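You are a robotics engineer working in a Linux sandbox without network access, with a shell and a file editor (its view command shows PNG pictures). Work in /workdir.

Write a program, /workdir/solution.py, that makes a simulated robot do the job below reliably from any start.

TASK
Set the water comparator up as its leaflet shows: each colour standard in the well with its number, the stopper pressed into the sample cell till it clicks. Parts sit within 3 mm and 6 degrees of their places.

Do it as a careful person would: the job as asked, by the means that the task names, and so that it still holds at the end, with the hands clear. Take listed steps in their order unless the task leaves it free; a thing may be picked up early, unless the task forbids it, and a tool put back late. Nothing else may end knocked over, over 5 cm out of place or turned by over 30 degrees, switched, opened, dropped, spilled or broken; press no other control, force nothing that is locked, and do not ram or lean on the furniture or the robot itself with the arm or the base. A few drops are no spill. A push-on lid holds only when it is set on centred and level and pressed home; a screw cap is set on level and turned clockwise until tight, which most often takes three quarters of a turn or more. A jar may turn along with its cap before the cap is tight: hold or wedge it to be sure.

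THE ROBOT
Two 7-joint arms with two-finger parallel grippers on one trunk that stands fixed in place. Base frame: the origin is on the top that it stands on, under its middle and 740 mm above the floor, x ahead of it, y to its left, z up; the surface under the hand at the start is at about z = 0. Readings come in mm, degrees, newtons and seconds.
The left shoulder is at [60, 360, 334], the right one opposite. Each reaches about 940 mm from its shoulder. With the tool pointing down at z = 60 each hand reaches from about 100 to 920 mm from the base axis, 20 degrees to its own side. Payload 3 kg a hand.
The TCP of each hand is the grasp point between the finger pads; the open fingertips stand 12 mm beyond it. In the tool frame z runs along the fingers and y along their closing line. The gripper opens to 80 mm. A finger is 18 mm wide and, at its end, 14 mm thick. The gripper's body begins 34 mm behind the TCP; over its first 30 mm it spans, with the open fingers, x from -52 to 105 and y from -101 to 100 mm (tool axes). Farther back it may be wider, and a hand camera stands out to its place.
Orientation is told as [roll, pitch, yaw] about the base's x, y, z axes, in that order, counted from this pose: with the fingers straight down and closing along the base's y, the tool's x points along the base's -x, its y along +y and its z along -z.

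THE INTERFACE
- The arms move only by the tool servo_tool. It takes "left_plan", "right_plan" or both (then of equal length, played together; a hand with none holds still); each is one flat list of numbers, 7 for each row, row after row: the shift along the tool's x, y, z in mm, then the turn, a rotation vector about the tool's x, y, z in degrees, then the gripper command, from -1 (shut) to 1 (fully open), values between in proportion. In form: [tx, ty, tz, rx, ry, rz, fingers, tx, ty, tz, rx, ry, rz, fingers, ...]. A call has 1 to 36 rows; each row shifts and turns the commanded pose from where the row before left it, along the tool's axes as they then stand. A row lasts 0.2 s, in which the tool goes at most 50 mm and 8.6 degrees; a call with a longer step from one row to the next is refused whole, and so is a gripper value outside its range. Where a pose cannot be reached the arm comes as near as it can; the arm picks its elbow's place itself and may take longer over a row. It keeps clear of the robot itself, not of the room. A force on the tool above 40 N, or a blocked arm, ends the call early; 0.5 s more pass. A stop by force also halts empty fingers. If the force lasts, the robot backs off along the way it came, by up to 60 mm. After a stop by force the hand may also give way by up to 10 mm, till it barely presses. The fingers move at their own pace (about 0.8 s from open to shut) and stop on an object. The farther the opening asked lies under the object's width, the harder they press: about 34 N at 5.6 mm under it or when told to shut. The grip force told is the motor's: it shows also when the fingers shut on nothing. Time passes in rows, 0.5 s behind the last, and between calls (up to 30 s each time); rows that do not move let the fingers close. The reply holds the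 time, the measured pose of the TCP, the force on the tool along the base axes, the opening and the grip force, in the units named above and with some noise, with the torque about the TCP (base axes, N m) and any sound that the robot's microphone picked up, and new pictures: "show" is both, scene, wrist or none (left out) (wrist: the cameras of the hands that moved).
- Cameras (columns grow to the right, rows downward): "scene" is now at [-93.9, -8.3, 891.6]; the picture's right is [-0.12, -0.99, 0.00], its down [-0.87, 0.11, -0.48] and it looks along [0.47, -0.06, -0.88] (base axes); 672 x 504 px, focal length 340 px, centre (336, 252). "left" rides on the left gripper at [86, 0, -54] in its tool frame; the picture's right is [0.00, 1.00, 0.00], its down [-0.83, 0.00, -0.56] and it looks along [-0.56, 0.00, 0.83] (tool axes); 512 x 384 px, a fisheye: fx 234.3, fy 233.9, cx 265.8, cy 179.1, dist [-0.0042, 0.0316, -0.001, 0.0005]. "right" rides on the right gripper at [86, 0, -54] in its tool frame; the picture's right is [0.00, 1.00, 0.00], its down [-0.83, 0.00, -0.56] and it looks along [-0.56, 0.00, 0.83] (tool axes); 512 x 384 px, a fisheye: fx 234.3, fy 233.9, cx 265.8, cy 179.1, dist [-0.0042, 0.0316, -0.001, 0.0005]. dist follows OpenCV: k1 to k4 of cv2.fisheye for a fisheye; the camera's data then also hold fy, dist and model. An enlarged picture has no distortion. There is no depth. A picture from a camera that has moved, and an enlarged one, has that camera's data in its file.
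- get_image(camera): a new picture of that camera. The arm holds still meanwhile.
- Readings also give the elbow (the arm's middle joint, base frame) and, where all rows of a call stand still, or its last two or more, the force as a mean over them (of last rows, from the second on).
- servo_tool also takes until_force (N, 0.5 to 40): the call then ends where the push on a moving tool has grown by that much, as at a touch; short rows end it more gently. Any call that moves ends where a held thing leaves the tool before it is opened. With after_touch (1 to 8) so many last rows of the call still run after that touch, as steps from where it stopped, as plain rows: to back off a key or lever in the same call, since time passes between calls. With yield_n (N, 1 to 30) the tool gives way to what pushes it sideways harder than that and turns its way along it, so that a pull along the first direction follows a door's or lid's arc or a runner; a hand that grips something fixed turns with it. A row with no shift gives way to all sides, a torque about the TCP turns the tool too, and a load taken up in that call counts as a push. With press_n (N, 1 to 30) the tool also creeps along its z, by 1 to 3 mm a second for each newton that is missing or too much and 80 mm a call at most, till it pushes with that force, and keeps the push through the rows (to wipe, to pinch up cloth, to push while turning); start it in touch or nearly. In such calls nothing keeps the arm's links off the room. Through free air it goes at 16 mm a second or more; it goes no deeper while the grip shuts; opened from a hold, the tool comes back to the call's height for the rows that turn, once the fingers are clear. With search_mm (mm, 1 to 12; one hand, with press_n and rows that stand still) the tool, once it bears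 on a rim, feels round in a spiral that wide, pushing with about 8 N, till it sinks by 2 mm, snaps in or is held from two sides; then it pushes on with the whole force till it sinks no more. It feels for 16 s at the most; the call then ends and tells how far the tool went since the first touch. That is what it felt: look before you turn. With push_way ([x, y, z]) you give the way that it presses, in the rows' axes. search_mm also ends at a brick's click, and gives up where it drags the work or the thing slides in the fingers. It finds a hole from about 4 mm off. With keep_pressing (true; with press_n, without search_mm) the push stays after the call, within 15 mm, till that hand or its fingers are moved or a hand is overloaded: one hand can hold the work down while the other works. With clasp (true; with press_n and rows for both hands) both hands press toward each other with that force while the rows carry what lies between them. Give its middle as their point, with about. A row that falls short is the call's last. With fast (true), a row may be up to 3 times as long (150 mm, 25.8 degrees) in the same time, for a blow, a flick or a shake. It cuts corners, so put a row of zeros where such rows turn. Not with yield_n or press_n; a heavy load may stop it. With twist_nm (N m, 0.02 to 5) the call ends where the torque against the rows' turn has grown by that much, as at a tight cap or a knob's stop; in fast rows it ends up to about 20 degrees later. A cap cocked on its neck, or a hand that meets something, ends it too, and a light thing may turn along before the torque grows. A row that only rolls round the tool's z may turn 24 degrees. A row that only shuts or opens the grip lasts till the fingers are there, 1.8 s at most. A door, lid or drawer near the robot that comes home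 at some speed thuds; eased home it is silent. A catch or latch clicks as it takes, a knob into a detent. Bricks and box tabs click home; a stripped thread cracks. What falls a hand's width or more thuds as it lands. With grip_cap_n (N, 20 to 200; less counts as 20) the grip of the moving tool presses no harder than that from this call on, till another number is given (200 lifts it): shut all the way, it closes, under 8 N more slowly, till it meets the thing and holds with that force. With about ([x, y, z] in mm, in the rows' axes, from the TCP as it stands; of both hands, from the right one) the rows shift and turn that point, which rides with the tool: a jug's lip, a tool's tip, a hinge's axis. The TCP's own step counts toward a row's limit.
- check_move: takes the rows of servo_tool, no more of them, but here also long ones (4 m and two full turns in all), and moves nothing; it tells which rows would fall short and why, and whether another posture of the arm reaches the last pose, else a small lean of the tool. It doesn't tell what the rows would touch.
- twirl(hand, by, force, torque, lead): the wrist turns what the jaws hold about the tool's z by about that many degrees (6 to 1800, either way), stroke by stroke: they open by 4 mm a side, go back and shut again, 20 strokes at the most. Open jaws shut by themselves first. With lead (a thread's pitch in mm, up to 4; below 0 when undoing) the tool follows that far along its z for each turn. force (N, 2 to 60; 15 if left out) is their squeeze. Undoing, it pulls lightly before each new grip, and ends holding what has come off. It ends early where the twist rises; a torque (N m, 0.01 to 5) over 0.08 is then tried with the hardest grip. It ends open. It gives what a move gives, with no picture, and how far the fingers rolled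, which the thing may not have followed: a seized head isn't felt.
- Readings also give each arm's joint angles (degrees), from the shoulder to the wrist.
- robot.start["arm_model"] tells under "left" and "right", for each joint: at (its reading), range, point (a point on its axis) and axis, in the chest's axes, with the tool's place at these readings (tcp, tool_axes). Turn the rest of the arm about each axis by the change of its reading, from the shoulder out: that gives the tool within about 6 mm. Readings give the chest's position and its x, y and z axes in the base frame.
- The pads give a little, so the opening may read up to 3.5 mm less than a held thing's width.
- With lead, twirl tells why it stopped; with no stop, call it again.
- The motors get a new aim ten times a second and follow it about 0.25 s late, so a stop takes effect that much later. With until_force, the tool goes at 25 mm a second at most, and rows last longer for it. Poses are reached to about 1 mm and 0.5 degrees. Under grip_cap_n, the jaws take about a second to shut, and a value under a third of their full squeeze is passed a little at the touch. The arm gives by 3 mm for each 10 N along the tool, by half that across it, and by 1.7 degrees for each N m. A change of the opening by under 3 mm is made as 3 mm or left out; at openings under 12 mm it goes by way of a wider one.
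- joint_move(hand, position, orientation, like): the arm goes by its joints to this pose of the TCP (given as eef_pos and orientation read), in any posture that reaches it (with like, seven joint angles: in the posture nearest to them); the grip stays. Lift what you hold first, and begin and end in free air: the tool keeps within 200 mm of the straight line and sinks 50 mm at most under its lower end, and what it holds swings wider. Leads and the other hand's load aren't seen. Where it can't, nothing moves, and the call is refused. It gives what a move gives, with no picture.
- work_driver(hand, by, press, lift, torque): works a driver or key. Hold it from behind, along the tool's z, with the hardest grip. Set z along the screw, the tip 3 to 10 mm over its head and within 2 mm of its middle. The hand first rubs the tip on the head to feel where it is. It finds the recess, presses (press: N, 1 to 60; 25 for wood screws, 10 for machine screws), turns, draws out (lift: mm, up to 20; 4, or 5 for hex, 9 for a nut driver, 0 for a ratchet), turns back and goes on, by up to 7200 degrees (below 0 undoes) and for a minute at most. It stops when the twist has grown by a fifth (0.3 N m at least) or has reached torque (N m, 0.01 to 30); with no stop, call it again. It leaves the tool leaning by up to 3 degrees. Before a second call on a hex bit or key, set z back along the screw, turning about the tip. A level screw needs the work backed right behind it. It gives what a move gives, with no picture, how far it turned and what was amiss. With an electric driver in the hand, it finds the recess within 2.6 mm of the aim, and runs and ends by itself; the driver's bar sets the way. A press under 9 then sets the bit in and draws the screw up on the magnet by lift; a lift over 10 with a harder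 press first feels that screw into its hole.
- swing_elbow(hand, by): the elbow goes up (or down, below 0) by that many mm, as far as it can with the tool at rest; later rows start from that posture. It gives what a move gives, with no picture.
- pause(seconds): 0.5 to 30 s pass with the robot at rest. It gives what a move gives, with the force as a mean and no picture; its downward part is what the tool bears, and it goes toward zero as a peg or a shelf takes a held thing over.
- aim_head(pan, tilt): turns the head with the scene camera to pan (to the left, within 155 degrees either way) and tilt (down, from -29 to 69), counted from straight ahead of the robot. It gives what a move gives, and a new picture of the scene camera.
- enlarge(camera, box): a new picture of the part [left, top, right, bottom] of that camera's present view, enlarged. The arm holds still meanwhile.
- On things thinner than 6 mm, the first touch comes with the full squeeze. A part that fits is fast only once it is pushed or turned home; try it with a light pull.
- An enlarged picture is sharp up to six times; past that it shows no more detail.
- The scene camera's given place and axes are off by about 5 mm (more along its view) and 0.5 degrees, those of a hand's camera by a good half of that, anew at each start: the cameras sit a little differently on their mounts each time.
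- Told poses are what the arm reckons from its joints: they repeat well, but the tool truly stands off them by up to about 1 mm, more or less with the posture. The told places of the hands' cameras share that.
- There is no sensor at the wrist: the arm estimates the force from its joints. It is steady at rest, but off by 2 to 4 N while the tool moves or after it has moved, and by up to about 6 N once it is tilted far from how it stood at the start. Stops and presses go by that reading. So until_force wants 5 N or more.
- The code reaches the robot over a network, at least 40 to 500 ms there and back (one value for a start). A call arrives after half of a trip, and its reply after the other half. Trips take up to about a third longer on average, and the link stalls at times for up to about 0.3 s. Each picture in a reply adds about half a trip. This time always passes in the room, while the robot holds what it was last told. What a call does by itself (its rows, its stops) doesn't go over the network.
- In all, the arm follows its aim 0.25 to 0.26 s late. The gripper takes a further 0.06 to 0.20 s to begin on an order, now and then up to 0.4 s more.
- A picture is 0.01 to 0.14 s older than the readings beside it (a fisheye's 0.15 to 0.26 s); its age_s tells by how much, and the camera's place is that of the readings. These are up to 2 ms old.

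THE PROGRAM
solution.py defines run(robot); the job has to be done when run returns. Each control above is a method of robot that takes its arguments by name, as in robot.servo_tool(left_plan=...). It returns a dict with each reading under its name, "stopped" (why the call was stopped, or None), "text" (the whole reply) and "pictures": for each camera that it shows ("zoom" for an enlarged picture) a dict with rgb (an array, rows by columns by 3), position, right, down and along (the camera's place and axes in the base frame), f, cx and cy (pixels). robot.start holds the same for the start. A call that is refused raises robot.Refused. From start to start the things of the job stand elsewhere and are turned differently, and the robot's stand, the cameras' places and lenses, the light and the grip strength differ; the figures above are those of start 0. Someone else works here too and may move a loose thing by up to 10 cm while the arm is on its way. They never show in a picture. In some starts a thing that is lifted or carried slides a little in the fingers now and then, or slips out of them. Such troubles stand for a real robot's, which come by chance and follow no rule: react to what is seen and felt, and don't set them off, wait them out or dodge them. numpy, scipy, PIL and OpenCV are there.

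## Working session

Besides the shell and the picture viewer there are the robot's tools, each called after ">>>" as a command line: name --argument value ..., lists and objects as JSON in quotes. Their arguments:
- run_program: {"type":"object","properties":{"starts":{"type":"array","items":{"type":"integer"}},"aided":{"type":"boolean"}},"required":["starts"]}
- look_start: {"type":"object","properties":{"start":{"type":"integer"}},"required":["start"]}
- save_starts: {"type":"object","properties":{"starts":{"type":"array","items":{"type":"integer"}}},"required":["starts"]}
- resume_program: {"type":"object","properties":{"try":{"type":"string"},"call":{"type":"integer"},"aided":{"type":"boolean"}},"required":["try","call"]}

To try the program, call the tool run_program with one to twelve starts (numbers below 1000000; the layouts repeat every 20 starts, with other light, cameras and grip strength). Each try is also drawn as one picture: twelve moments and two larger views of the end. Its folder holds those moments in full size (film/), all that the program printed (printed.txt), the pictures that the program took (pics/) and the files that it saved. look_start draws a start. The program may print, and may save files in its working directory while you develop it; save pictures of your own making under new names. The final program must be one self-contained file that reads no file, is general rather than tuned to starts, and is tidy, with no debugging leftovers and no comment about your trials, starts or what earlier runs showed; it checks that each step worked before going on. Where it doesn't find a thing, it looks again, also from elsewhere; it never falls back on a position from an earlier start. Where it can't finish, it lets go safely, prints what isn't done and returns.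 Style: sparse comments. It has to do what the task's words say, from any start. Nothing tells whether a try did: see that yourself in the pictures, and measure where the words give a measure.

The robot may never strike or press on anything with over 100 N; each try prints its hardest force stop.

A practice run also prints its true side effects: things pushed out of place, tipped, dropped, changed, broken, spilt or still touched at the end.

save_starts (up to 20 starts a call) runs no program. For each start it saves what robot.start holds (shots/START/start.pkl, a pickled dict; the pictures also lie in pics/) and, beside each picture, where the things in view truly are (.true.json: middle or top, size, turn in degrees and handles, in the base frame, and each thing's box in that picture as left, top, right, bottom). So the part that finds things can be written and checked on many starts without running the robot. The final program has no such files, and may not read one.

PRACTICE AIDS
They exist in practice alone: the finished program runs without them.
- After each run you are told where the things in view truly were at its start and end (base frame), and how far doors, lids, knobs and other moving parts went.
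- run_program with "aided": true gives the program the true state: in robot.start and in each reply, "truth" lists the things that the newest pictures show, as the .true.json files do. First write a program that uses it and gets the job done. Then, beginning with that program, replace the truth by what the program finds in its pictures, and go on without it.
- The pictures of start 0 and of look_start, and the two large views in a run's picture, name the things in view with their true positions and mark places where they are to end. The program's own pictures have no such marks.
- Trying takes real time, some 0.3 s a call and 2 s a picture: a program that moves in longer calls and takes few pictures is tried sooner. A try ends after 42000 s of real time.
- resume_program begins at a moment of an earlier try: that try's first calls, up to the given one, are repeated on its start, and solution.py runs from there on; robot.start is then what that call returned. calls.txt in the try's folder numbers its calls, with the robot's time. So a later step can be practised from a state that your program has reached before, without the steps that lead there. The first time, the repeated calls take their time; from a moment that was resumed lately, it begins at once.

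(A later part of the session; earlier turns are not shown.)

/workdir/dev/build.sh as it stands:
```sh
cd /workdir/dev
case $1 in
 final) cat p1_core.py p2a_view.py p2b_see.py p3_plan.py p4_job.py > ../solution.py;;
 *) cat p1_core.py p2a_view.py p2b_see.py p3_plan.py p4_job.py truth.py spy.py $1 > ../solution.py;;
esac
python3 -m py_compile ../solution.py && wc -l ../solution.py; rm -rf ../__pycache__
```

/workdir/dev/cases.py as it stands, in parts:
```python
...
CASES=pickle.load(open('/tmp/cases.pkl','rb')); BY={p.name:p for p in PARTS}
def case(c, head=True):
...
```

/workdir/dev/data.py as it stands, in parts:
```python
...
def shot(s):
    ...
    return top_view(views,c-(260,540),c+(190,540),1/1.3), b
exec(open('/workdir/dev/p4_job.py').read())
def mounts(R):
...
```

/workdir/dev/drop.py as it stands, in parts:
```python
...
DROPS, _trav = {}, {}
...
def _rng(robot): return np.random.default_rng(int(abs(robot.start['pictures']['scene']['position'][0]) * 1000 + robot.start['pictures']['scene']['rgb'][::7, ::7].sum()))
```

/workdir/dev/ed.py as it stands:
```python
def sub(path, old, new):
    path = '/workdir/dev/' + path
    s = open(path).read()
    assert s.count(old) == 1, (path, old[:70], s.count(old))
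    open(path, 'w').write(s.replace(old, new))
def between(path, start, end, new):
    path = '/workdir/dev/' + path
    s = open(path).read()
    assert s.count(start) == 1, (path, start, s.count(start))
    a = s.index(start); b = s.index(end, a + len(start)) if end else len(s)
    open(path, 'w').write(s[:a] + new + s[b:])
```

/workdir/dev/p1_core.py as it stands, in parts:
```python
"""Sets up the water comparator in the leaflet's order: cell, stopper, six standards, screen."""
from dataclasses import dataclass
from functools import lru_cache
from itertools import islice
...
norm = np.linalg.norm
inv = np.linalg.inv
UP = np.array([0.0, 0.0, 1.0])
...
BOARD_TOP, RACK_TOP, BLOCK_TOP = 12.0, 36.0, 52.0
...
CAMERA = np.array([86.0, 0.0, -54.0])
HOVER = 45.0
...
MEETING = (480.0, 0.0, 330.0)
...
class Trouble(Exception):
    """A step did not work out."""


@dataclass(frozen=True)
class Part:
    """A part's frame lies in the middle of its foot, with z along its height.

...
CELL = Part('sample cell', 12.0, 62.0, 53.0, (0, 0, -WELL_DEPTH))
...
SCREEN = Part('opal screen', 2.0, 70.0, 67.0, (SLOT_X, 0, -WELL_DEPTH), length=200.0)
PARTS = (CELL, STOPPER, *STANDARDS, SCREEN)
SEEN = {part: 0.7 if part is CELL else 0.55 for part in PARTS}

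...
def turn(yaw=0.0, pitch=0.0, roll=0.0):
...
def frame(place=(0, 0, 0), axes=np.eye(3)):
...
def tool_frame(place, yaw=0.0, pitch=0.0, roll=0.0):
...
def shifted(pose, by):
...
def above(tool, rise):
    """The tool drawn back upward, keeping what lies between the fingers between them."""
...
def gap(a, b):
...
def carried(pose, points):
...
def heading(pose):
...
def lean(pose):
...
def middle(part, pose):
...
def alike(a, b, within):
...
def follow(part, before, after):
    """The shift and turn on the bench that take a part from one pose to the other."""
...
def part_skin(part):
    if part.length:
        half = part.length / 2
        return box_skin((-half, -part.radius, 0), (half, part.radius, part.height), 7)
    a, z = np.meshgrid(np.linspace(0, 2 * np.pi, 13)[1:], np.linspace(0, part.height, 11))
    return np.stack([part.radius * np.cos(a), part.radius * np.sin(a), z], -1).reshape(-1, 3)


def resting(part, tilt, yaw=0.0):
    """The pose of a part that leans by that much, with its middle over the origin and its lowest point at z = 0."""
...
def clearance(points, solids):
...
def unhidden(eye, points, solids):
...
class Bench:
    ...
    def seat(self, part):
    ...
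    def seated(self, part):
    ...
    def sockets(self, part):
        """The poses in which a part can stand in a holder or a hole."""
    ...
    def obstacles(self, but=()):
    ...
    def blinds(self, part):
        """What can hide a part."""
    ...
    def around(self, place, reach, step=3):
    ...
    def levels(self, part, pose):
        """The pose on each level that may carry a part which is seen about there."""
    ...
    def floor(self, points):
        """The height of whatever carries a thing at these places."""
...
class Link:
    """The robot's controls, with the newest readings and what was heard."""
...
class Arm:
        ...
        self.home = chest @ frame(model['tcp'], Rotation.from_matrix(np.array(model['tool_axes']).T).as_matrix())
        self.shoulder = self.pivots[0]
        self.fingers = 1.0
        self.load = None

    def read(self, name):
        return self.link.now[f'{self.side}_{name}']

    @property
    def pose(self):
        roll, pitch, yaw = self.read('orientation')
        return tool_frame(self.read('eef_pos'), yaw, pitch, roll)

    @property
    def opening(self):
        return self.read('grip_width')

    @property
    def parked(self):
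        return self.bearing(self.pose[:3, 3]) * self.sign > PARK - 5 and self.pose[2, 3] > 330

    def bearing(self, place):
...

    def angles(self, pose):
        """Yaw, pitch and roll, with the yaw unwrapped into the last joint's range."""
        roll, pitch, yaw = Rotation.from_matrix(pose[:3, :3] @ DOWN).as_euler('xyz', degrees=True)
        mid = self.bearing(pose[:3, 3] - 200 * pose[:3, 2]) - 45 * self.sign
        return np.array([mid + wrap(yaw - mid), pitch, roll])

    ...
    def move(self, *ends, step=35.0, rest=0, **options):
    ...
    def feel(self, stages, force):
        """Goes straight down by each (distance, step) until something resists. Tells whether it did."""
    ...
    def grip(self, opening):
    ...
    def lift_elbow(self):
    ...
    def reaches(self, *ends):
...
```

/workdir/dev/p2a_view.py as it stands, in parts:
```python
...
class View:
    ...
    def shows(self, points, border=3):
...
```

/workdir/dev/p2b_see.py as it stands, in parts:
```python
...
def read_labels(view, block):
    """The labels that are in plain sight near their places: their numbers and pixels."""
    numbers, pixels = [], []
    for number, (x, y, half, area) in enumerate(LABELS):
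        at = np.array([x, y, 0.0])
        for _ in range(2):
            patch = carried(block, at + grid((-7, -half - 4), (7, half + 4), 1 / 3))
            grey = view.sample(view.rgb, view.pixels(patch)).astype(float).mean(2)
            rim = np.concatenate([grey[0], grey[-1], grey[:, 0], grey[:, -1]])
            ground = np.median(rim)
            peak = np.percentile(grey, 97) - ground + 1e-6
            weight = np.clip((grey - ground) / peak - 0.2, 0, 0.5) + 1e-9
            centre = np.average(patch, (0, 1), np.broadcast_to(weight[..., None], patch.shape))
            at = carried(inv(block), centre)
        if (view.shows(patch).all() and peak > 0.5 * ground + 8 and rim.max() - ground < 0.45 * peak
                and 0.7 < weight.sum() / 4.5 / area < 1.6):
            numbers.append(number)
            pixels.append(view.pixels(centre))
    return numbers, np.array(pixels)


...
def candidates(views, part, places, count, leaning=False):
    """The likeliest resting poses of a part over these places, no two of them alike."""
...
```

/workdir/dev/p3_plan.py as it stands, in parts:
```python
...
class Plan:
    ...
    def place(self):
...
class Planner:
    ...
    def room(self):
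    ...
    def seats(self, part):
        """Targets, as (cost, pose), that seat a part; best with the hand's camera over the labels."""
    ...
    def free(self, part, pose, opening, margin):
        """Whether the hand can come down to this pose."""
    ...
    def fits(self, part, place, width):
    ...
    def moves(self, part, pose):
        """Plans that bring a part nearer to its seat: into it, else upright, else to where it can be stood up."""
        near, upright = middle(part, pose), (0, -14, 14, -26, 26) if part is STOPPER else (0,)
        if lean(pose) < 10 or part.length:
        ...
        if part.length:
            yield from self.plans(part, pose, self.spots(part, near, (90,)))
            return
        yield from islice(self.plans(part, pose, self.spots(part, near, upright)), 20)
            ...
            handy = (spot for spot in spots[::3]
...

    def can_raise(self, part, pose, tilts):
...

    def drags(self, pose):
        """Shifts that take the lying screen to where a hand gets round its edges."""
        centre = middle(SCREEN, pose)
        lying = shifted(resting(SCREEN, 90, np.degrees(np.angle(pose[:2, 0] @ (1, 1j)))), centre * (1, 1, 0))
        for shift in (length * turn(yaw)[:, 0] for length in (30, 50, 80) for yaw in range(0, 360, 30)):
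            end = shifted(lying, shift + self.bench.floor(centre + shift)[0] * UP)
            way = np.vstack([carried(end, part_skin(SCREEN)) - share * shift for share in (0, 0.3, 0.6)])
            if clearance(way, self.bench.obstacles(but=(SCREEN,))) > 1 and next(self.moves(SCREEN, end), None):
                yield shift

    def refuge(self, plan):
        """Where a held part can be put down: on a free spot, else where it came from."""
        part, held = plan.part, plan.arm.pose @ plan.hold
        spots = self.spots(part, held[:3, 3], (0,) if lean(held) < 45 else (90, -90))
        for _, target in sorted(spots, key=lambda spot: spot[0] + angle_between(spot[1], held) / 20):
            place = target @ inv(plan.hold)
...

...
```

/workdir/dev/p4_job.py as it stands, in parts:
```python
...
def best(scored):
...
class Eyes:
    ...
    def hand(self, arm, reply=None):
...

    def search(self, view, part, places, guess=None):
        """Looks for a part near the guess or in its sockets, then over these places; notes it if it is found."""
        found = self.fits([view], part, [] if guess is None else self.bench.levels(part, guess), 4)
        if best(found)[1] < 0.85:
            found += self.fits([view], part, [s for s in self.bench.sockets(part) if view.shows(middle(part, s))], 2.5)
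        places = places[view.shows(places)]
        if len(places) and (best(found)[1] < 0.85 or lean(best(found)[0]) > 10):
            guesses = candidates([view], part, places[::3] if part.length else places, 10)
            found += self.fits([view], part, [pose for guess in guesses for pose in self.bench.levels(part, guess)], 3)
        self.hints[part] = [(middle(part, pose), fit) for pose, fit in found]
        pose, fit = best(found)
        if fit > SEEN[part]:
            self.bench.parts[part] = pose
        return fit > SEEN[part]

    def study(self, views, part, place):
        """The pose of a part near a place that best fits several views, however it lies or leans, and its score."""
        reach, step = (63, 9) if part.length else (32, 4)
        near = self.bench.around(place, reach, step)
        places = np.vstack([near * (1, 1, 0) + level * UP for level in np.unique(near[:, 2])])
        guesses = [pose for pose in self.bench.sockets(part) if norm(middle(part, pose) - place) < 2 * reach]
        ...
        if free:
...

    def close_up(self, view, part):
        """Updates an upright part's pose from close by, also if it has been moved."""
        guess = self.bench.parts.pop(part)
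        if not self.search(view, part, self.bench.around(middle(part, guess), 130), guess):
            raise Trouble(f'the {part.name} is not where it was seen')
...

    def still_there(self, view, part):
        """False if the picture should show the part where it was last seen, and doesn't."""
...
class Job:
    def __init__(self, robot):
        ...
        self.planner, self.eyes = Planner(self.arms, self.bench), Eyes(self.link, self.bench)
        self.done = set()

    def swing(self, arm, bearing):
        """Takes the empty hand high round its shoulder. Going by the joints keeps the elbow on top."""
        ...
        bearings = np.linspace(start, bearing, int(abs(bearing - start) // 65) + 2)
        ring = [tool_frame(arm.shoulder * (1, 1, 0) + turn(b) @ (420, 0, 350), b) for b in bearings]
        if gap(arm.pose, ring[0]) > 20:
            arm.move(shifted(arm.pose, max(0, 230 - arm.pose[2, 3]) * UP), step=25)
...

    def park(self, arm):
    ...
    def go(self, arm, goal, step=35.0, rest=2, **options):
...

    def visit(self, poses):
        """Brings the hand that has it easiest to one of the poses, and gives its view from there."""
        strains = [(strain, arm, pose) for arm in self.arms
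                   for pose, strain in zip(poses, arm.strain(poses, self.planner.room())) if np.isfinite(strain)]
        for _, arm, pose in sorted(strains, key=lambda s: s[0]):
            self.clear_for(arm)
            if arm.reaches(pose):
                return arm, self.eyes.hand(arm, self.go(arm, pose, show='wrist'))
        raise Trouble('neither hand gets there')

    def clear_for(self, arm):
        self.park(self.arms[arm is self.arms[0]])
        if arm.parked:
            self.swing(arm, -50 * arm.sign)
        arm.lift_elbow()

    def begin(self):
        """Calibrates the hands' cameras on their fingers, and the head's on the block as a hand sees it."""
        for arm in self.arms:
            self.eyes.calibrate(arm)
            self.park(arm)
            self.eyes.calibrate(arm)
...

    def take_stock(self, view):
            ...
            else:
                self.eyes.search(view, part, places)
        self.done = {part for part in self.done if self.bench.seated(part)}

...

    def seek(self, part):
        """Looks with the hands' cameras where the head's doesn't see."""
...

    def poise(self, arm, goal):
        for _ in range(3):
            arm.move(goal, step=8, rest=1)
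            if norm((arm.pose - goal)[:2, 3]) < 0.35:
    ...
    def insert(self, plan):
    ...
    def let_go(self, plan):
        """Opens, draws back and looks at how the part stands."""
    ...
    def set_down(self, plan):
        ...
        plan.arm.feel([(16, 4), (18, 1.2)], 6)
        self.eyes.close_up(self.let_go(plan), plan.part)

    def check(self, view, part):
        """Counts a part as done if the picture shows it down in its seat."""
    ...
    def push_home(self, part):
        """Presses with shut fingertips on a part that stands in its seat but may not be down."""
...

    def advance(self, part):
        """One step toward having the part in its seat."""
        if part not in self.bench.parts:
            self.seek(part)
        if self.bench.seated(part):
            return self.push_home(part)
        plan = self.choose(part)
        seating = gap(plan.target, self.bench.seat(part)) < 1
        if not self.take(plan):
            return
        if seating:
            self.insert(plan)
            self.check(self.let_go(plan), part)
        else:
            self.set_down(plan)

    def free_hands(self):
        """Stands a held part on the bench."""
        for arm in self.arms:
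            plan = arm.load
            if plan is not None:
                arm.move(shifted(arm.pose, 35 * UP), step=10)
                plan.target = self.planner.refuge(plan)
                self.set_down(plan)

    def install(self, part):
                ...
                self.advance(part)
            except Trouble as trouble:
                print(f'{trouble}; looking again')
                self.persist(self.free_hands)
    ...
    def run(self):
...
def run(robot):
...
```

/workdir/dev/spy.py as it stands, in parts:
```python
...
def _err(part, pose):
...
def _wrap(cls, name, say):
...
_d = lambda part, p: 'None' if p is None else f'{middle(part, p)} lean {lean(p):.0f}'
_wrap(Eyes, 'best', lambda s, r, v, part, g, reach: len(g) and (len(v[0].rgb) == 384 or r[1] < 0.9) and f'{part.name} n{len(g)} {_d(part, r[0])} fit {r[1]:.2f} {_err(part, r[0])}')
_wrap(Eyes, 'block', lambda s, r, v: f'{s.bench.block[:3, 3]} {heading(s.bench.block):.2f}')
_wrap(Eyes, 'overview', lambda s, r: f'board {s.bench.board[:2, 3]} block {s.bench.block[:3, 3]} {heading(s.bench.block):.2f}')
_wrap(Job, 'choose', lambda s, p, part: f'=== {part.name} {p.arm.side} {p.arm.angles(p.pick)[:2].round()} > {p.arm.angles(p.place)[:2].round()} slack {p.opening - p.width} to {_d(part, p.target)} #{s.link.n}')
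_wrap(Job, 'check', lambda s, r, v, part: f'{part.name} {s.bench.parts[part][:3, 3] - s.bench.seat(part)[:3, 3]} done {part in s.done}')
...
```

View /workdir/pics/a.png

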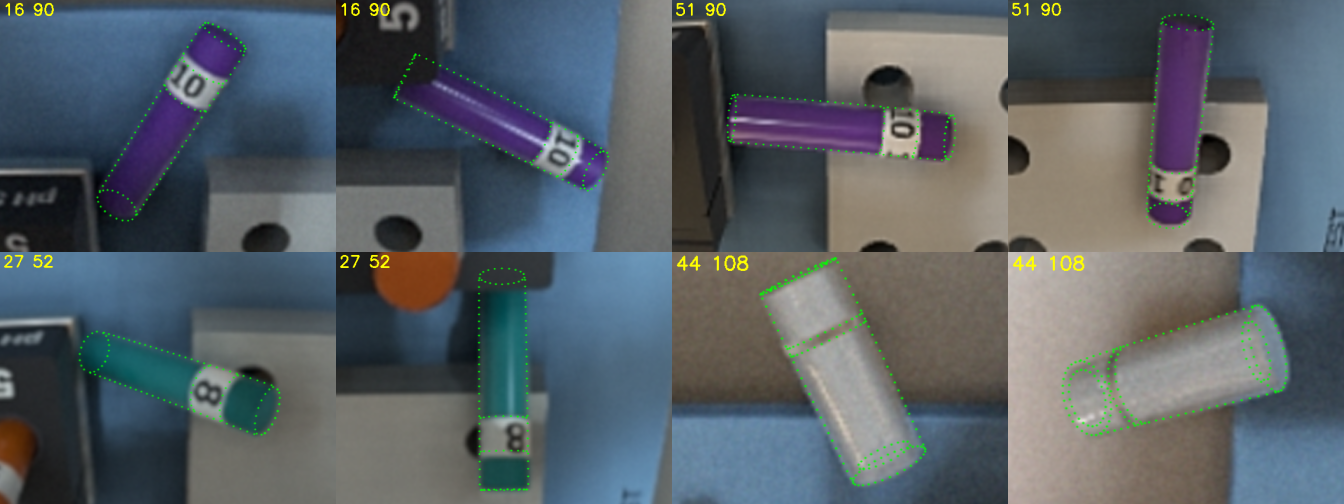

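```bash
cd /workdir; grep -h 'best opal screen' runs/016*/log.txt | awk '{for(i=1;i<=NF;i++) if($i=="fit") printf "%s ", $(i+1)}'; echo; cat > /tmp/e4.py <<'E'
exec(open('dev/ed.py').read())
sub('p3_plan.py', '''        if part.length:
            behind = self.bench.board @ frame((70, 0, BOARD_TOP))
            return [(0, behind @ resting(part, tilt, yaw)) for tilt in tilts for yaw in (-90, 90)]
''', '')
sub('p3_plan.py', '''            yield from self.plans(part, pose, self.spots(part, near, (90,)))
''', '''            yield from self.plans(part, pose, [(0, shifted(resting(part, 90, yaw), MEETING)) for yaw in (0, 180)])
''')
sub('p3_plan.py', '''        spots = self.spots(part, held[:3, 3], (0,) if lean(held) < 45 else (90, -90))
''', '''        if part.length:
            spots = [(0, self.bench.board @ frame((70, 0, BOARD_TOP + 3), turn(yaw))) for yaw in (-90, 90)]
        else:
            spots = self.spots(part, held[:3, 3], (0,) if lean(held) < 45 else (90, -90))
''')
between('p3_plan.py', '    def drags(self, pose):', '    def refuge(', '''    def drags(self, pose):
        """(shift, tool poses) for a fingertip to draw the lying screen to where it can be taken."""
        centre = middle(SCREEN, pose)
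        lying = shifted(resting(SCREEN, 90, np.degrees(np.angle(pose[:2, 0] @ (1, 1j)))), centre * (1, 1, 0))
        for shift in (length * turn(yaw)[:, 0] for length in (30, 60, 100, 140) for yaw in range(0, 360, 15)):
            end = shifted(lying, shift + self.bench.floor(centre + shift)[0] * UP)
            way = np.vstack([carried(end, part_skin(SCREEN)) - share * shift for share in (0, 0.3, 0.6)])
            if clearance(way, self.bench.obstacles(but=(SCREEN,))) > -3 and next(self.moves(SCREEN, end), None):
                tools = [tool_frame(centre + 14 * UP, yaw) for yaw in range(-180, 180, 15)]
                yield shift, [tool for tool in tools
                              if all(self.free(SCREEN, shifted(tool, share * shift), 0, 3) for share in (0, 0.5, 1))]

''')
sub('p3_plan.py', '''    @property
    def far_end(self):''', '''    @property
    def edgewise(self):
        return self.part is SCREEN and self.width == SCREEN.height

    @property
    def far_end(self):''')

between('p4_job.py', '    def search(self, view, part, places, guess=None):', '    def study(', '''    def search(self, view, part, places, guess=None):
        """Fits of a part near the guess; failing those, in its sockets and then over these places."""
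        found = self.fits([view], part, [] if guess is None else self.bench.levels(part, guess), 4)
        if best(found)[1] < 0.85:
            found += self.fits([view], part, [s for s in self.bench.sockets(part) if view.shows(middle(part, s))], 2.5)
        places = places[view.shows(places)]
        if len(places) and (best(found)[1] < 0.85 or lean(best(found)[0]) > 10):
            guesses = candidates([view], part, places[::3] if part.length else places, 10)
            found += self.fits([view], part, [pose for guess in guesses for pose in self.bench.levels(part, guess)], 3)
        return found

    def note(self, part, found):
        """Takes the best of these fits for the part's pose if it is good, and keeps all as hints."""
        self.hints[part] = found
        pose, fit = best(found)
        if fit > SEEN[part]:
            self.bench.parts[part] = pose
        return fit > SEEN[part]

''')
sub('p4_job.py', "if not self.search(view, part, self.bench.around(middle(part, guess), 130), guess):", "if not self.note(part, self.search(view, part, self.bench.around(middle(part, guess), 130), guess)):")
sub('p4_job.py', "                self.eyes.search(view, part, places)\n", "                self.eyes.note(part, self.eyes.search(view, part, places))\n")
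sub('p4_job.py', "        self.done = set()\n", "        self.done, self.handled = set(), set()\n")
sub('p4_job.py', '''        ring = [tool_frame(arm.shoulder * (1, 1, 0) + turn(b) @ (420, 0, 350), b) for b in bearings]
''', '''        ring = [arm.aloft(b) for b in bearings]
''')
sub('p1_core.py', '''    def angles(self, pose):''', '''    def aloft(self, bearing):
        return tool_frame(self.shoulder * (1, 1, 0) + turn(bearing) @ (420, 0, 350), bearing)

    def angles(self, pose):''')
between('p4_job.py', '    def visit(self, poses):', '    def begin(self):', '''    def visit(self, poses):
        """Brings the open hand that has it easiest to one of the poses, the first rather; gives it and its view."""
        costs = [(strain + 0.2 * rank + 2 * arm.parked, arm, poses[rank]) for arm in self.arms if poses
                 for rank, strain in enumerate(arm.strain(poses, self.planner.room())) if np.isfinite(strain)]
        for _, arm, pose in sorted(costs, key=lambda c: c[0])[:6]:
            self.clear_for(arm)
            if arm.reaches(pose):
                arm.fingers = 1.0
                return arm, self.eyes.hand(arm, self.go(arm, pose, show='wrist'))
        raise Trouble('neither hand gets there')

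    def other(self, arm):
        return self.arms[arm is self.arms[0]]

    def clear_for(self, arm):
        self.park(self.other(arm))
        if arm.parked:
            self.swing(arm, -50 * arm.sign)
        arm.lift_elbow()

''')
between('p4_job.py', '    def seek(self, part):', '    def poise(self, arm, goal):', '''    def views(self, stations, count):
        """Views from the first stations that a hand gets to. A station is a choice of poses."""
        views = []
        for poses in stations:
            if len(views) < count:
                with suppress(Trouble):
                    views.append(self.visit(poses)[1])
        return views

    def circle(self, part, place):
        """Views of a place from up to three sides."""
        def good(pose):
            in_sight = unhidden(carried(pose, CAMERA), place[None] + 8 * UP, self.bench.blinds(part))[0]
            return in_sight and self.planner.free(part, pose, 80, 14)
        over = np.append(place[:2], max(place[2], 55) + part.length / 4)
        stations = [[tool_frame(over + turn(yaw) @ (-back, 0, up), yaw) for yaw in (side, side - 25, side + 25)
                     for back, up in ((45, 80), (0, 100), (70, 130), (-50, 150))] for side in (0, -90, 90, 180)]
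        return self.views((list(filter(good, poses)) for poses in stations), 3)

    def locate(self, part):
        """Makes sure of a part's pose: looks closely wherever it may be, and from lookouts for more such places."""
        bench = self.bench
        hints = self.eyes.hints.pop(part, []) + ([(bench.parts.pop(part), 2)] if part in bench.parts else [])
        lookouts = [[tool_frame(carried(bench.board, (x, y, 230)), heading(bench.board) + yaw) for x in (-50, 20)]
                    for y, yaw in ((-230, -90), (230, 90), (60, -90), (-60, 90), (-330, 0), (330, 0))]
        found, views, tried = [], [], []
        while best(found)[1] < SEEN[part] and len(tried) < 7:
            for view in views[:1]:
                hints += self.eyes.search(view, part, bench.around(view.eye, 300, 4))
            pose, fit = best(h for h in hints if all(norm(middle(part, h[0]) - place) > 30 for place in tried))
            if lookouts and fit < SEEN[part] - 0.1:
                views = self.views([lookouts.pop(0)], 1)
            elif fit > 0.3:
                tried.append(middle(part, pose))
                views = self.circle(part, tried[-1])
                found += [self.eyes.study(views, part, tried[-1])] if len(views) > 1 else []
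            else:
                break
        if best(found)[1] < 0.55:
            raise DeadEnd(f'the {part.name} is nowhere to be seen within reach')
        bench.parts[part] = best(found)[0]

    def choose(self, part):
        for plan in self.planner.moves(part, self.bench.parts[part]):
            self.clear_for(plan.arm)
            if plan.arm.reaches(*(above(pose, rise) for pose in (plan.pick, plan.place) for rise in (90, 0, 90))):
                return plan
        return None

    def take(self, plan, located):
        """Looks, reaches down, looks again and grips. False if the part isn't where the plan has it."""
        arm, part = plan.arm, plan.part
        planned = self.bench.parts[part]
        arm.fingers = plan.opening / 40 - 1
        view = self.eyes.hand(arm, self.go(arm, above(plan.pick, HOVER), show='wrist'))
        if not located:
            self.eyes.close_up(view, part)
        if not alike(self.bench.parts[part], planned, 7) or not self.eyes.still_there(view, part):
            return False
        pick = follow(part, planned, self.bench.parts[part]) @ plan.pick
        view = self.reach_in(plan, pick)
        if lean(planned) < 10 and not self.eyes.still_there(view, part):
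            arm.move(above(arm.pose, HOVER), step=12)
            return False
        arm.move(pick, rest=1)
        if plan.edgewise:
            arm.feel([(3, 0.5)], 5)
        self.close_on(plan, pick)
        del self.bench.parts[part]
        arm.move(shifted(arm.pose, 35 * UP), step=10)
        return True

    def reach_in(self, plan, pick):
        plan.arm.move(above(pick, HOVER), step=10)
        reply = plan.arm.move(pick, step=5, rest=2, until_force=8, show='wrist')
        if reply['stopped']:
            plan.arm.move(above(plan.arm.pose, HOVER), step=10)
            raise Trouble(f'the hand met something on its way to the {plan.part.name}')
        return self.eyes.hand(plan.arm, reply)

    def close_on(self, plan, pick):
        arm = plan.arm
        hold = inv(arm.pose) @ pick @ plan.hold
        arm.grip(0)
        if not -4 < arm.opening - plan.width < 2 or arm.opening < 1.5:
            arm.grip(plan.opening)
            arm.move(above(arm.pose, HOVER), step=10)
            raise Trouble(f'the fingers missed the {plan.part.name}')
        plan.hold[[0, 2], 3] = hold[[0, 2], 3]
        arm.load = plan

    def hand_over(self, plan):
        """Passes the screen from the hand that has it by its edges to the other, which takes it by its faces."""
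        giver, taker = plan.arm, self.other(plan.arm)
        meeting = frame(MEETING)
        self.swing(taker, 0)
        self.go(giver, meeting @ frame(axes=turn(0, 0, -45 * giver.sign)) @ inv(meeting) @ plan.place, step=25)
        plans = self.planner.plans(SCREEN, giver.pose @ plan.hold, self.planner.seats(SCREEN))
        onward = next((p for p in plans if p.arm is taker and abs((inv(giver.pose) @ p.pick)[0, 3]) > 92
                       and taker.reaches(above(p.pick, 90), p.pick)), None)
        try:
            if onward is None:
                raise Trouble('the other hand does not get to the screen')
            onward.opening = 40
            taker.grip(onward.opening)
            taker.move(above(onward.pick, 90), step=25)
            self.reach_in(onward, onward.pick)
            self.close_on(onward, onward.pick)
            giver.load = None
            giver.grip(80)
            giver.move(above(giver.pose, 60), step=10)
        finally:
            empty = taker if giver.load else giver
            empty.move(empty.aloft(0))
            self.park(empty)
        return onward

    def drag_screen(self):
        """Draws the lying screen clear of what is in the fingers' way."""
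        drags = self.planner.drags(self.bench.parts[SCREEN])
        shift, tools = next((drag for drag in drags if drag[1]), (None, []))
        arm, _ = self.visit([shifted(tool, 110 * UP) for tool in tools])
        arm.grip(0)
        if arm.feel([(100, 5), (24, 1)], 5):
            arm.move(shifted(arm.pose, shift), step=4, press_n=7)
        arm.move(shifted(arm.pose, 110 * UP), step=15)
        self.bench.parts[SCREEN] = shifted(self.bench.parts[SCREEN], shift)

''')
sub('p4_job.py', "        self.eyes.close_up(self.let_go(plan), plan.part)\n", "        self.let_go(plan)\n")
between('p4_job.py', '    def advance(self, part):', '    def free_hands(self):', '''    def advance(self, part):
        """One step toward having the part in its seat."""
        located = part in self.handled or part not in self.bench.parts or lean(self.bench.parts[part]) > 5
        self.handled.add(part)
        if located:
            self.locate(part)
        if self.bench.seated(part):
            return self.push_home(part)
        plan = self.choose(part)
        if plan is None and part is SCREEN and lean(self.bench.parts[part]) > 60:
            return self.drag_screen()
        if plan is None:
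            raise (DeadEnd if located else Trouble)(f'neither hand can take the {part.name}')
        if not self.take(plan, located):
            return
        if plan.edgewise:
            plan = self.hand_over(plan)
        if gap(plan.target, self.bench.seat(part)) < 1:
            self.insert(plan)
            self.check(self.let_go(plan), part)
        else:
            self.set_down(plan)

''')
sub('p4_job.py', '''            except Trouble as trouble:
                print(f'{trouble}; looking again')''', '''            except DeadEnd as trouble:
                return print(trouble)
            except Trouble as trouble:
                print(f'{trouble}; looking again')''')
sub('p4_job.py', "        for _ in range(3):\n            for part in PARTS:", "        for _ in range(2):\n            for part in PARTS:")
sub('p1_core.py', '''    """A step did not work out."""
''', '''    """A step did not work out."""


class DeadEnd(Trouble):
    """There is no use in trying again right now."""
''')
sub('p1_core.py', "from dataclasses import dataclass\n", "from contextlib import suppress\nfrom dataclasses import dataclass\n")
sub('p1_core.py', "SEEN = {part: 0.7 if part is CELL else 0.55 for part in PARTS}", "SEEN = {part: 0.7 if part is CELL else 0.6 if part is SCREEN else 0.55 for part in PARTS}")
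sub('spy.py', "_wrap(Eyes, 'best', lambda s, r, v, part, g, reach: len(g) and (len(v[0].rgb) == 384 or r[1] < 0.9) and f'{part.name} n{len(g)} {_d(part, r[0])} fit {r[1]:.2f} {_err(part, r[0])}')",
"""_say = lambda part, r: f'{part.name} {_d(part, r[0])} fit {r[1]:.2f} {_err(part, r[0])}'
_wrap(Eyes, 'search', lambda s, r, v, part, *a: (len(v.rgb) == 384 or best(r)[1] < 0.9 or lean(best(r)[0]) > 5) and _say(part, best(r)))
_wrap(Eyes, 'study', lambda s, r, v, part, place: f'{len(v)} views ' + _say(part, r))
_wrap(Eyes, 'still_there', lambda s, r, v, part: not r and 'NO')
_wrap(Job, 'circle', lambda s, r, part, place: f'{place} {len(r)} views')
_wrap(Job, 'hand_over', lambda s, p, plan: f'{p.arm.side} hold {p.hold[:3, 3]} ' + _err(SCREEN, p.arm.pose @ p.hold))
_wrap(Job, 'drag_screen', lambda s, r: _d(SCREEN, s.bench.parts[SCREEN]))""")
sub('spy.py', "lambda s, p, part: f'=== {part.name} {p.arm.side} {p.arm.angles(p.pick)[:2].round()}", "lambda s, p, part: p and f'=== {part.name} w{p.width:.0f} {p.arm.side} {p.arm.angles(p.pick).round()}")
E
python3 /tmp/e4.py; cat dev/test_plan.py; cat > dev/t32.py <<'E'
exec(open('/workdir/dev/cases.py').read())
class Rb:
    Refused=Exception
for i,c in enumerate(CASES):
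    if len(sys.argv)>1 and str(i) not in sys.argv[1:]: continue
    b,part,T,top,hands=case(c,False)
    rb=Rb(); rb.start=shot(int(c['run'].split('start')[1])%20)[0]; link=Link(rb); arms=[Arm(link,s) for s in ('left','right')]; P=Planner(arms,b)
    if i in (16,17,25,44,51): T=T@frame((0,0,part.height),turn(0,180))
    b.parts[part]=T; t0=time.time()
    p=next(P.moves(part,T),None)
    if p: print(i,part.name[:6],f'{lean(T):.0f}',p.arm.side,p.width,p.opening,p.arm.angles(p.pick).round(),'>',f'{lean(p.target):.0f}',p.hold[:3,3].round(),f'{time.time()-t0:.0f}s')
    elif part is SCREEN:
        d=next((d for d in P.drags(T) if d[1]),None); print(i,'drag',d and (d[0],[round(heading(t)) for t in d[1]]),f'{time.time()-t0:.0f}s')
    else: print(i,part.name[:6],'NONE',middle(part,T),f'{time.time()-t0:.0f}s')
E
python3 dev/t32.py 0 1 2 3 4 5 6 7 8 9 10 11
```

```text
1.14 0.88 1.04 0.83 0.91 0.77 0.92 0.84 1.15 1.01 1.16 0.88 0.87 0.65 1.17 0.92 0.94 0.77 1.12 0.89 
exec(open('/workdir/dev/data.py').read())
class R: pass
def show(p):
    if p is None: return 'NONE'
    a=p.arm.angles(p.pick); c=p.arm.angles(p.place)
    return f"{p.arm.side[0]} {a[0]:.0f}/{a[1]:.0f}>{c[0]:.0f}/{c[1]:.0f} w{p.opening-p.width:.0f}"
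def setup(s):
    r=R(); r.start,T=shot(s); link=Link(r); arms=[Arm(link,h) for h in ('left','right')]; b=Bench(); from_truth(b,T); return b,Planner(arms,b)
if __name__=='__main__':
  for s in map(int,sys.argv[1:]):
    b,P=setup(s); out=[]; t0=time.time()
    for part in PARTS:
        pose=b.parts[part]
        p=next(P.plans(part,pose,P.seats(part) if lean(pose)<10 else P.spots(part,pose[:3,3],[0])),None)
        out.append(part.name[:2]+' '+show(p)); b.parts[part]=b.seat(part)
    print(s,'|'.join(out),f'{time.time()-t0:.0f}s')
0 opal s 0 left 4.0 22.0 [-90.   0.   0.] > 0 [ 0.  0. 67.] 0s
1 opal s 0 right 4.0 22.0 [90.  0.  0.] > 0 [ 0.  0. 67.] 0s
2 opal s 0 left 4.0 22.0 [-91.   0.   0.] > 0 [ 0. -0. 67.] 0s
3 opal s 90 left 70.0 80 [-90.   0.   0.] > 90 [ 50. -35.  11.] 0s
4 drag None 1s
5 opal s 8 right 4.0 22.0 [90. -8.  0.] > 0 [-25.   0.  67.] 0s
6 opal s 0 right 4.0 22.0 [90.  0.  0.] > 0 [ 0.  0. 67.] 0s
7 opal s 0 right 4.0 22.0 [90.  0.  0.] > 0 [ 0.  0. 67.] 0s
8 drag (array([60.,  0.,  0.]), [-180, -165, -150, -135, 45, 150, 165]) 2s
9 opal s 0 right 4.0 22.0 [90.  0.  0.] > 0 [ 0.  0. 67.] 0s
10 opal s 0 left 4.0 22.0 [-91.   0.   0.] > 0 [ 0.  0. 67.] 0s
11 opal s 0 left 4.0 22.0 [-90.   0.   0.] > 0 [ 0.  0. 67.] 0s
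```

```bash
cd /workdir; for d in runs/009* runs/01[0-6]*  runs/018*; do f=$d/log.txt; [ -f $f ] && grep -H -B2 'left the tool' $f | grep -v DROPPED | tail -3 | cut -c1-210; done | head -40
```

```text
runs/010_start10/log.txt-sample cell left [-15.  12.   0.]
runs/010_start10/log.txt-  hover 20.9 [237.5, -130.6, 110.6] F [1.1, 0.1, 1.4] w 42.0 [ 32  24  35 128  -6  40  56] 
runs/010_start10/log.txt:  carry 30.3 [253.7, -70.3, 121.3] F [0.1, -0.3, -0.4] w 0.0  ['stopped in row 5 (left hand): the held thing left the tool; the comman']
runs/010_start6/log.txt-orange standard right [0. 0. 0.]
runs/010_start6/log.txt-  hover 77.6 [316.5, 147.3, 124.4] F [0.0, 1.6, 0.6] w 34.2 [ 31  25  32 123 -22  37  78] 
runs/010_start6/log.txt:  lift 83.2 [317.2, 146.7, 114.7] F [-2.1, 2.1, 0.1] w 0.0  ['stopped in row 6 (right hand): the held thing left the tool; the comma']
runs/013_start0/log.txt-      #116 servo_tool 296.8 right [292.0, 246.3, 79.9] F [0.4, 0.8, -1.9] w 33.5 
runs/013_start0/log.txt-  [38] best purple standard n1 [291.9 246.7  49. ] lean 0 fit 1.01 err [-0.1 -0.3 -0. ] ax 0 
runs/013_start0/log.txt:      #119 servo_tool 301.8 right [292.8, 247.2, 115.0] F [-0.8, -0.5, -1.7] w 0.0 ['stopped in row 6 (right hand): the held thing left the tool; the commanded pose is now the measured o
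runs/013_start13/log.txt-      #221 servo_tool 522.8 right [292.3, 246.1, 80.3] F [-0.3, 1.6, -0.1] w 34.4 
runs/013_start13/log.txt-  [57] best purple standard n1 [293.5 247.3  49. ] lean 0 fit 1.11 err [ 1.5  0.3 -0. ] ax 0 
runs/013_start13/log.txt:      #224 servo_tool 527.3 right [292.3, 246.9, 111.8] F [-1.7, 2.1, -1.3] w 0.0 ['stopped in row 6 (right hand): the held thing left the tool; the commanded pose is now the measured o
runs/014_start11/log.txt-      #24 servo_tool 42.3 left [228.4, -140.4, 64.6] F [0.2, 0.5, -0.8] w 42.1 
runs/014_start11/log.txt-  [10] best sample cell n1 [ 228.6 -141.1   43. ] lean 0 fit 0.81 err [ 0.6 -0.1  0. ] ax 0 
runs/014_start11/log.txt:      #28 servo_tool 47.7 left [245.7, -108.1, 119.4] F [-1.6, -0.8, -0.2] w 0.0 ['stopped in row 4 (left hand): the held thing left the tool; the commanded pose is now the measured one
runs/014_start6/log.txt-      #152 servo_tool 318.0 left [389.7, -299.5, 79.6] F [-0.2, 0.4, 1.3] w 23.3 
runs/014_start6/log.txt-  [43] best opal screen n1 [ 390.7 -296.3   47. ] lean 0 fit 0.79 err [-1.3  3.7  0. ] ax 0 
runs/014_start6/log.txt:      #156 servo_tool 324.1 left [322.3, -174.5, 131.3] F [-1.0, -0.7, -0.2] w 0.0 ['stopped in row 9 (left hand): the held thing left the tool; the commanded pose is now the measured on
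runs/014_start7/log.txt-      #142 servo_tool 276.1 right [368.4, 345.4, 80.5] F [-0.4, -2.0, 0.2] w 34.4 
runs/014_start7/log.txt-  [38] best blue standard n1 [367.3 344.8  49. ] lean 0 fit 1.04 err [ 0.3 -0.2 -0. ] ax 0 
runs/014_start7/log.txt:      #145 servo_tool 280.3 right [367.7, 344.8, 112.8] F [-0.3, -1.0, 0.4] w 0.0 ['stopped in row 6 (right hand): the held thing left the tool; the commanded pose is now the measured on
runs/018_start50/log.txt-      #35 servo_tool 70.2 left [234.2, -129.7, 65.3] F [0.6, 1.0, 0.6] w 42.0 
runs/018_start50/log.txt-  [10] best sample cell n1 [ 235.2 -129.8   43. ] lean 0 fit 0.97 err [-0.8  0.2  0. ] ax 0 
runs/018_start50/log.txt:      #39 servo_tool 75.9 left [244.8, -96.3, 120.2] F [0.6, -0.3, 0.8] w 0.0 ['stopped in row 4 (left hand): the held thing left the tool; the commanded pose is now the measured one']
```

```bash
cd /workdir; python3 dev/t32.py $(seq 12 56) | paste - - | cut -c1-200
```

```text
12 sample 0 left 24.0 42.0 [-60.   0.   0.] > 0 [ 0. -0. 53.] 0s	13 stoppe NONE [ 397. -126.   22.] 15s
14 yellow 90 right 16.0 23.0 [55.  0.  0.] > 90 [-12.   0.   5.] 14s	15 blue s 0 right 16.0 34.0 [ 0. 12.  0.] > 0 [-14.   0.  67.] 0s
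16 purple 90 right 16.0 34.0 [-25.   0.   0.] > 112 [-62.   0.   5.] 44s	17 sample 90 left 24.0 31.0 [-134.  -27.    0.] > 0 [-43.  -0.  27.] 0s
18 teal s 90 right 16.0 34.0 [178. -10.   0.] > 90 [62. -0. -4.] 22s	19 blue s 0 right 16.0 34.0 [ 0. 12.  0.] > 0 [-14.   0.  67.] 0s
20 purple 90 right 16.0 23.0 [270. -20.   0.] > 0 [-56.   0.  29.] 0s	21 sample NONE [ 128. -295.   12.] 10s
22 teal s 0 right 16.0 34.0 [ 0. 12.  0.] > 0 [-14.   0.  67.] 0s	23 blue s 0 right 16.0 34.0 [ 0. 12.  0.] > 0 [-14.   0.  67.] 0s
24 purple 90 right 16.0 23.0 [269. -20.   0.] > 0 [-57.   0.  25.] 0s	25 sample 90 left 24.0 31.0 [-77. -20.   0.] > 0 [-46.   0.  21.] 0s
26 yellow 90 right 16.0 34.0 [ 1. 20.  0.] > 90 [-37.   0.  -5.] 26s	27 teal s 53 right 16.0 28.0 [112.   0.   0.] > 0 [50.  0. 37.] 0s
28 blue s 0 left 16.0 34.0 [ 0. 12.  0.] > 0 [-14.   0.  67.] 0s	29 sample 90 left 24.0 31.0 [-71. -20.  -0.] > 0 [-46.   0.  21.] 0s
30 stoppe 0 left 24.0 42.0 [45. 25. -0.] > 0 [-9.  0. 19.] 0s	31 teal s NONE [14. 82.  8.] 63s
32 blue s 90 right 16.0 23.0 [266. -20.   0.] > 0 [-56.   0.  29.] 1s	33 purple NONE [41. 52.  8.] 25s
34 sample 0 left 24.0 42.0 [0. 0. 0.] > 0 [ 0.  0. 53.] 0s	35 stoppe 0 left 24.0 42.0 [-0.  0.  0.] > 0 [ 0.  0. 20.] 0s
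36 orange 0 right 16.0 34.0 [0. 0. 0.] > 0 [ 0.  0. 68.] 0s	37 green  0 right 16.0 34.0 [0. 0. 0.] > 0 [ 0.  0. 68.] 0s
38 teal s 90 right 16.0 28.0 [181. -20.   0.] > 0 [-56.   0.  29.] 0s	39 sample 0 left 24.0 42.0 [15.  0.  0.] > 0 [ 0.  0. 53.] 0s
40 stoppe 0 left 24.0 42.0 [-0.  0.  0.] > 0 [ 0.  0. 20.] 0s	41 green  90 left 74.0 80 [-92.   0.   0.] > 90 [-0. 37.  5.] 20s
42 teal s 0 right 16.0 34.0 [-45.  12.   0.] > 0 [-14.   0.  67.] 0s	43 purple 0 right 16.0 34.0 [ 0. 12.  0.] > 0 [-14.   0.  67.] 0s
44 sample 76 left 24.0 31.0 [-152.   30.   -0.] > 0 [20.  0. 25.] 1s	45 green  89 right 16.0 23.0 [183. -20.   0.] > 90 [ 61.   0. -13.] 22s
46 blue s 0 right 16.0 34.0 [ 15. -12.   0.] > 0 [14.  0. 67.] 0s	47 purple 0 right 16.0 34.0 [-45.  12.   0.] > 0 [-14.   0.  67.] 0s
48 sample 91 left 24.0 42.0 [1. 0. 0.] > 90 [-50.   0.  -1.] 8s	49 green  1 right 16.0 34.0 [0. 0. 0.] > 0 [-1. -0. 68.] 2s
50 blue s 0 right 16.0 34.0 [ 0. 12.  0.] > 0 [-14.   0.  67.] 0s	51 purple 91 right 16.0 23.0 [264. -20.   0.] > 0 [-56.  -0.  28.] 1s
52 sample 0 left 24.0 42.0 [-15.  12.   0.] > 0 [-11.  -0.  52.] 0s	53 stoppe 0 left 24.0 42.0 [-15.  12.   0.] > 0 [-4. -0. 20.] 0s
54 orange 0 right 16.0 34.0 [0. 0. 0.] > 0 [ 0.  0. 68.] 0s	55 green  0 right 16.0 34.0 [0. 0. 0.] > 0 [ 0.  0. 68.] 0s
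56 purple 0 right 16.0 34.0 [ 0. 35.  0.] > 0 [-39.   0.  56.] 0s	
```

```bash
cd /workdir; cat > /tmp/e5.py <<'E'
exec(open('dev/ed.py').read())
between('p3_plan.py', "        for tilts in [(90, -90)] * bool(lean(pose) < 135) + [(112, -112)]:", "    def can_raise(", '''        inverted = lean(pose) > 135
        for tilts in ((112, -112), (180,)) if inverted else ((90, -90), (112, -112)):
            spots = sorted(self.spots(part, near, tilts), key=lambda spot: spot[0])
            handy = (spot for spot in spots[::3] if norm(middle(part, spot[1]) - near) > 40
                     and (tilts == (180,) or self.can_raise(part, spot[1], upright)))
            yield from islice(self.plans(part, pose, list(islice(handy, 6))), 8)

''')
E
python3 /tmp/e5.py; python3 dev/t32.py 13; cat > dev/x_drop3.py <<'E'

def _run(robot):
    rng = _rng(robot); DROPS[SCREEN] = rng.uniform(90, 230)
    job = Job(robot); job.run()
    print('not done', [p.name for p in PARTS if p not in job.done])
E
cat dev/drop.py dev/x_drop3.py > dev/x.py; sh dev/build.sh x.py
```

```text
13 stoppe 180 left 24.0 42.0 [-180.   12.    0.] > 180 [ 1.  0. -4.] 16s
1864 ../solution.py
```

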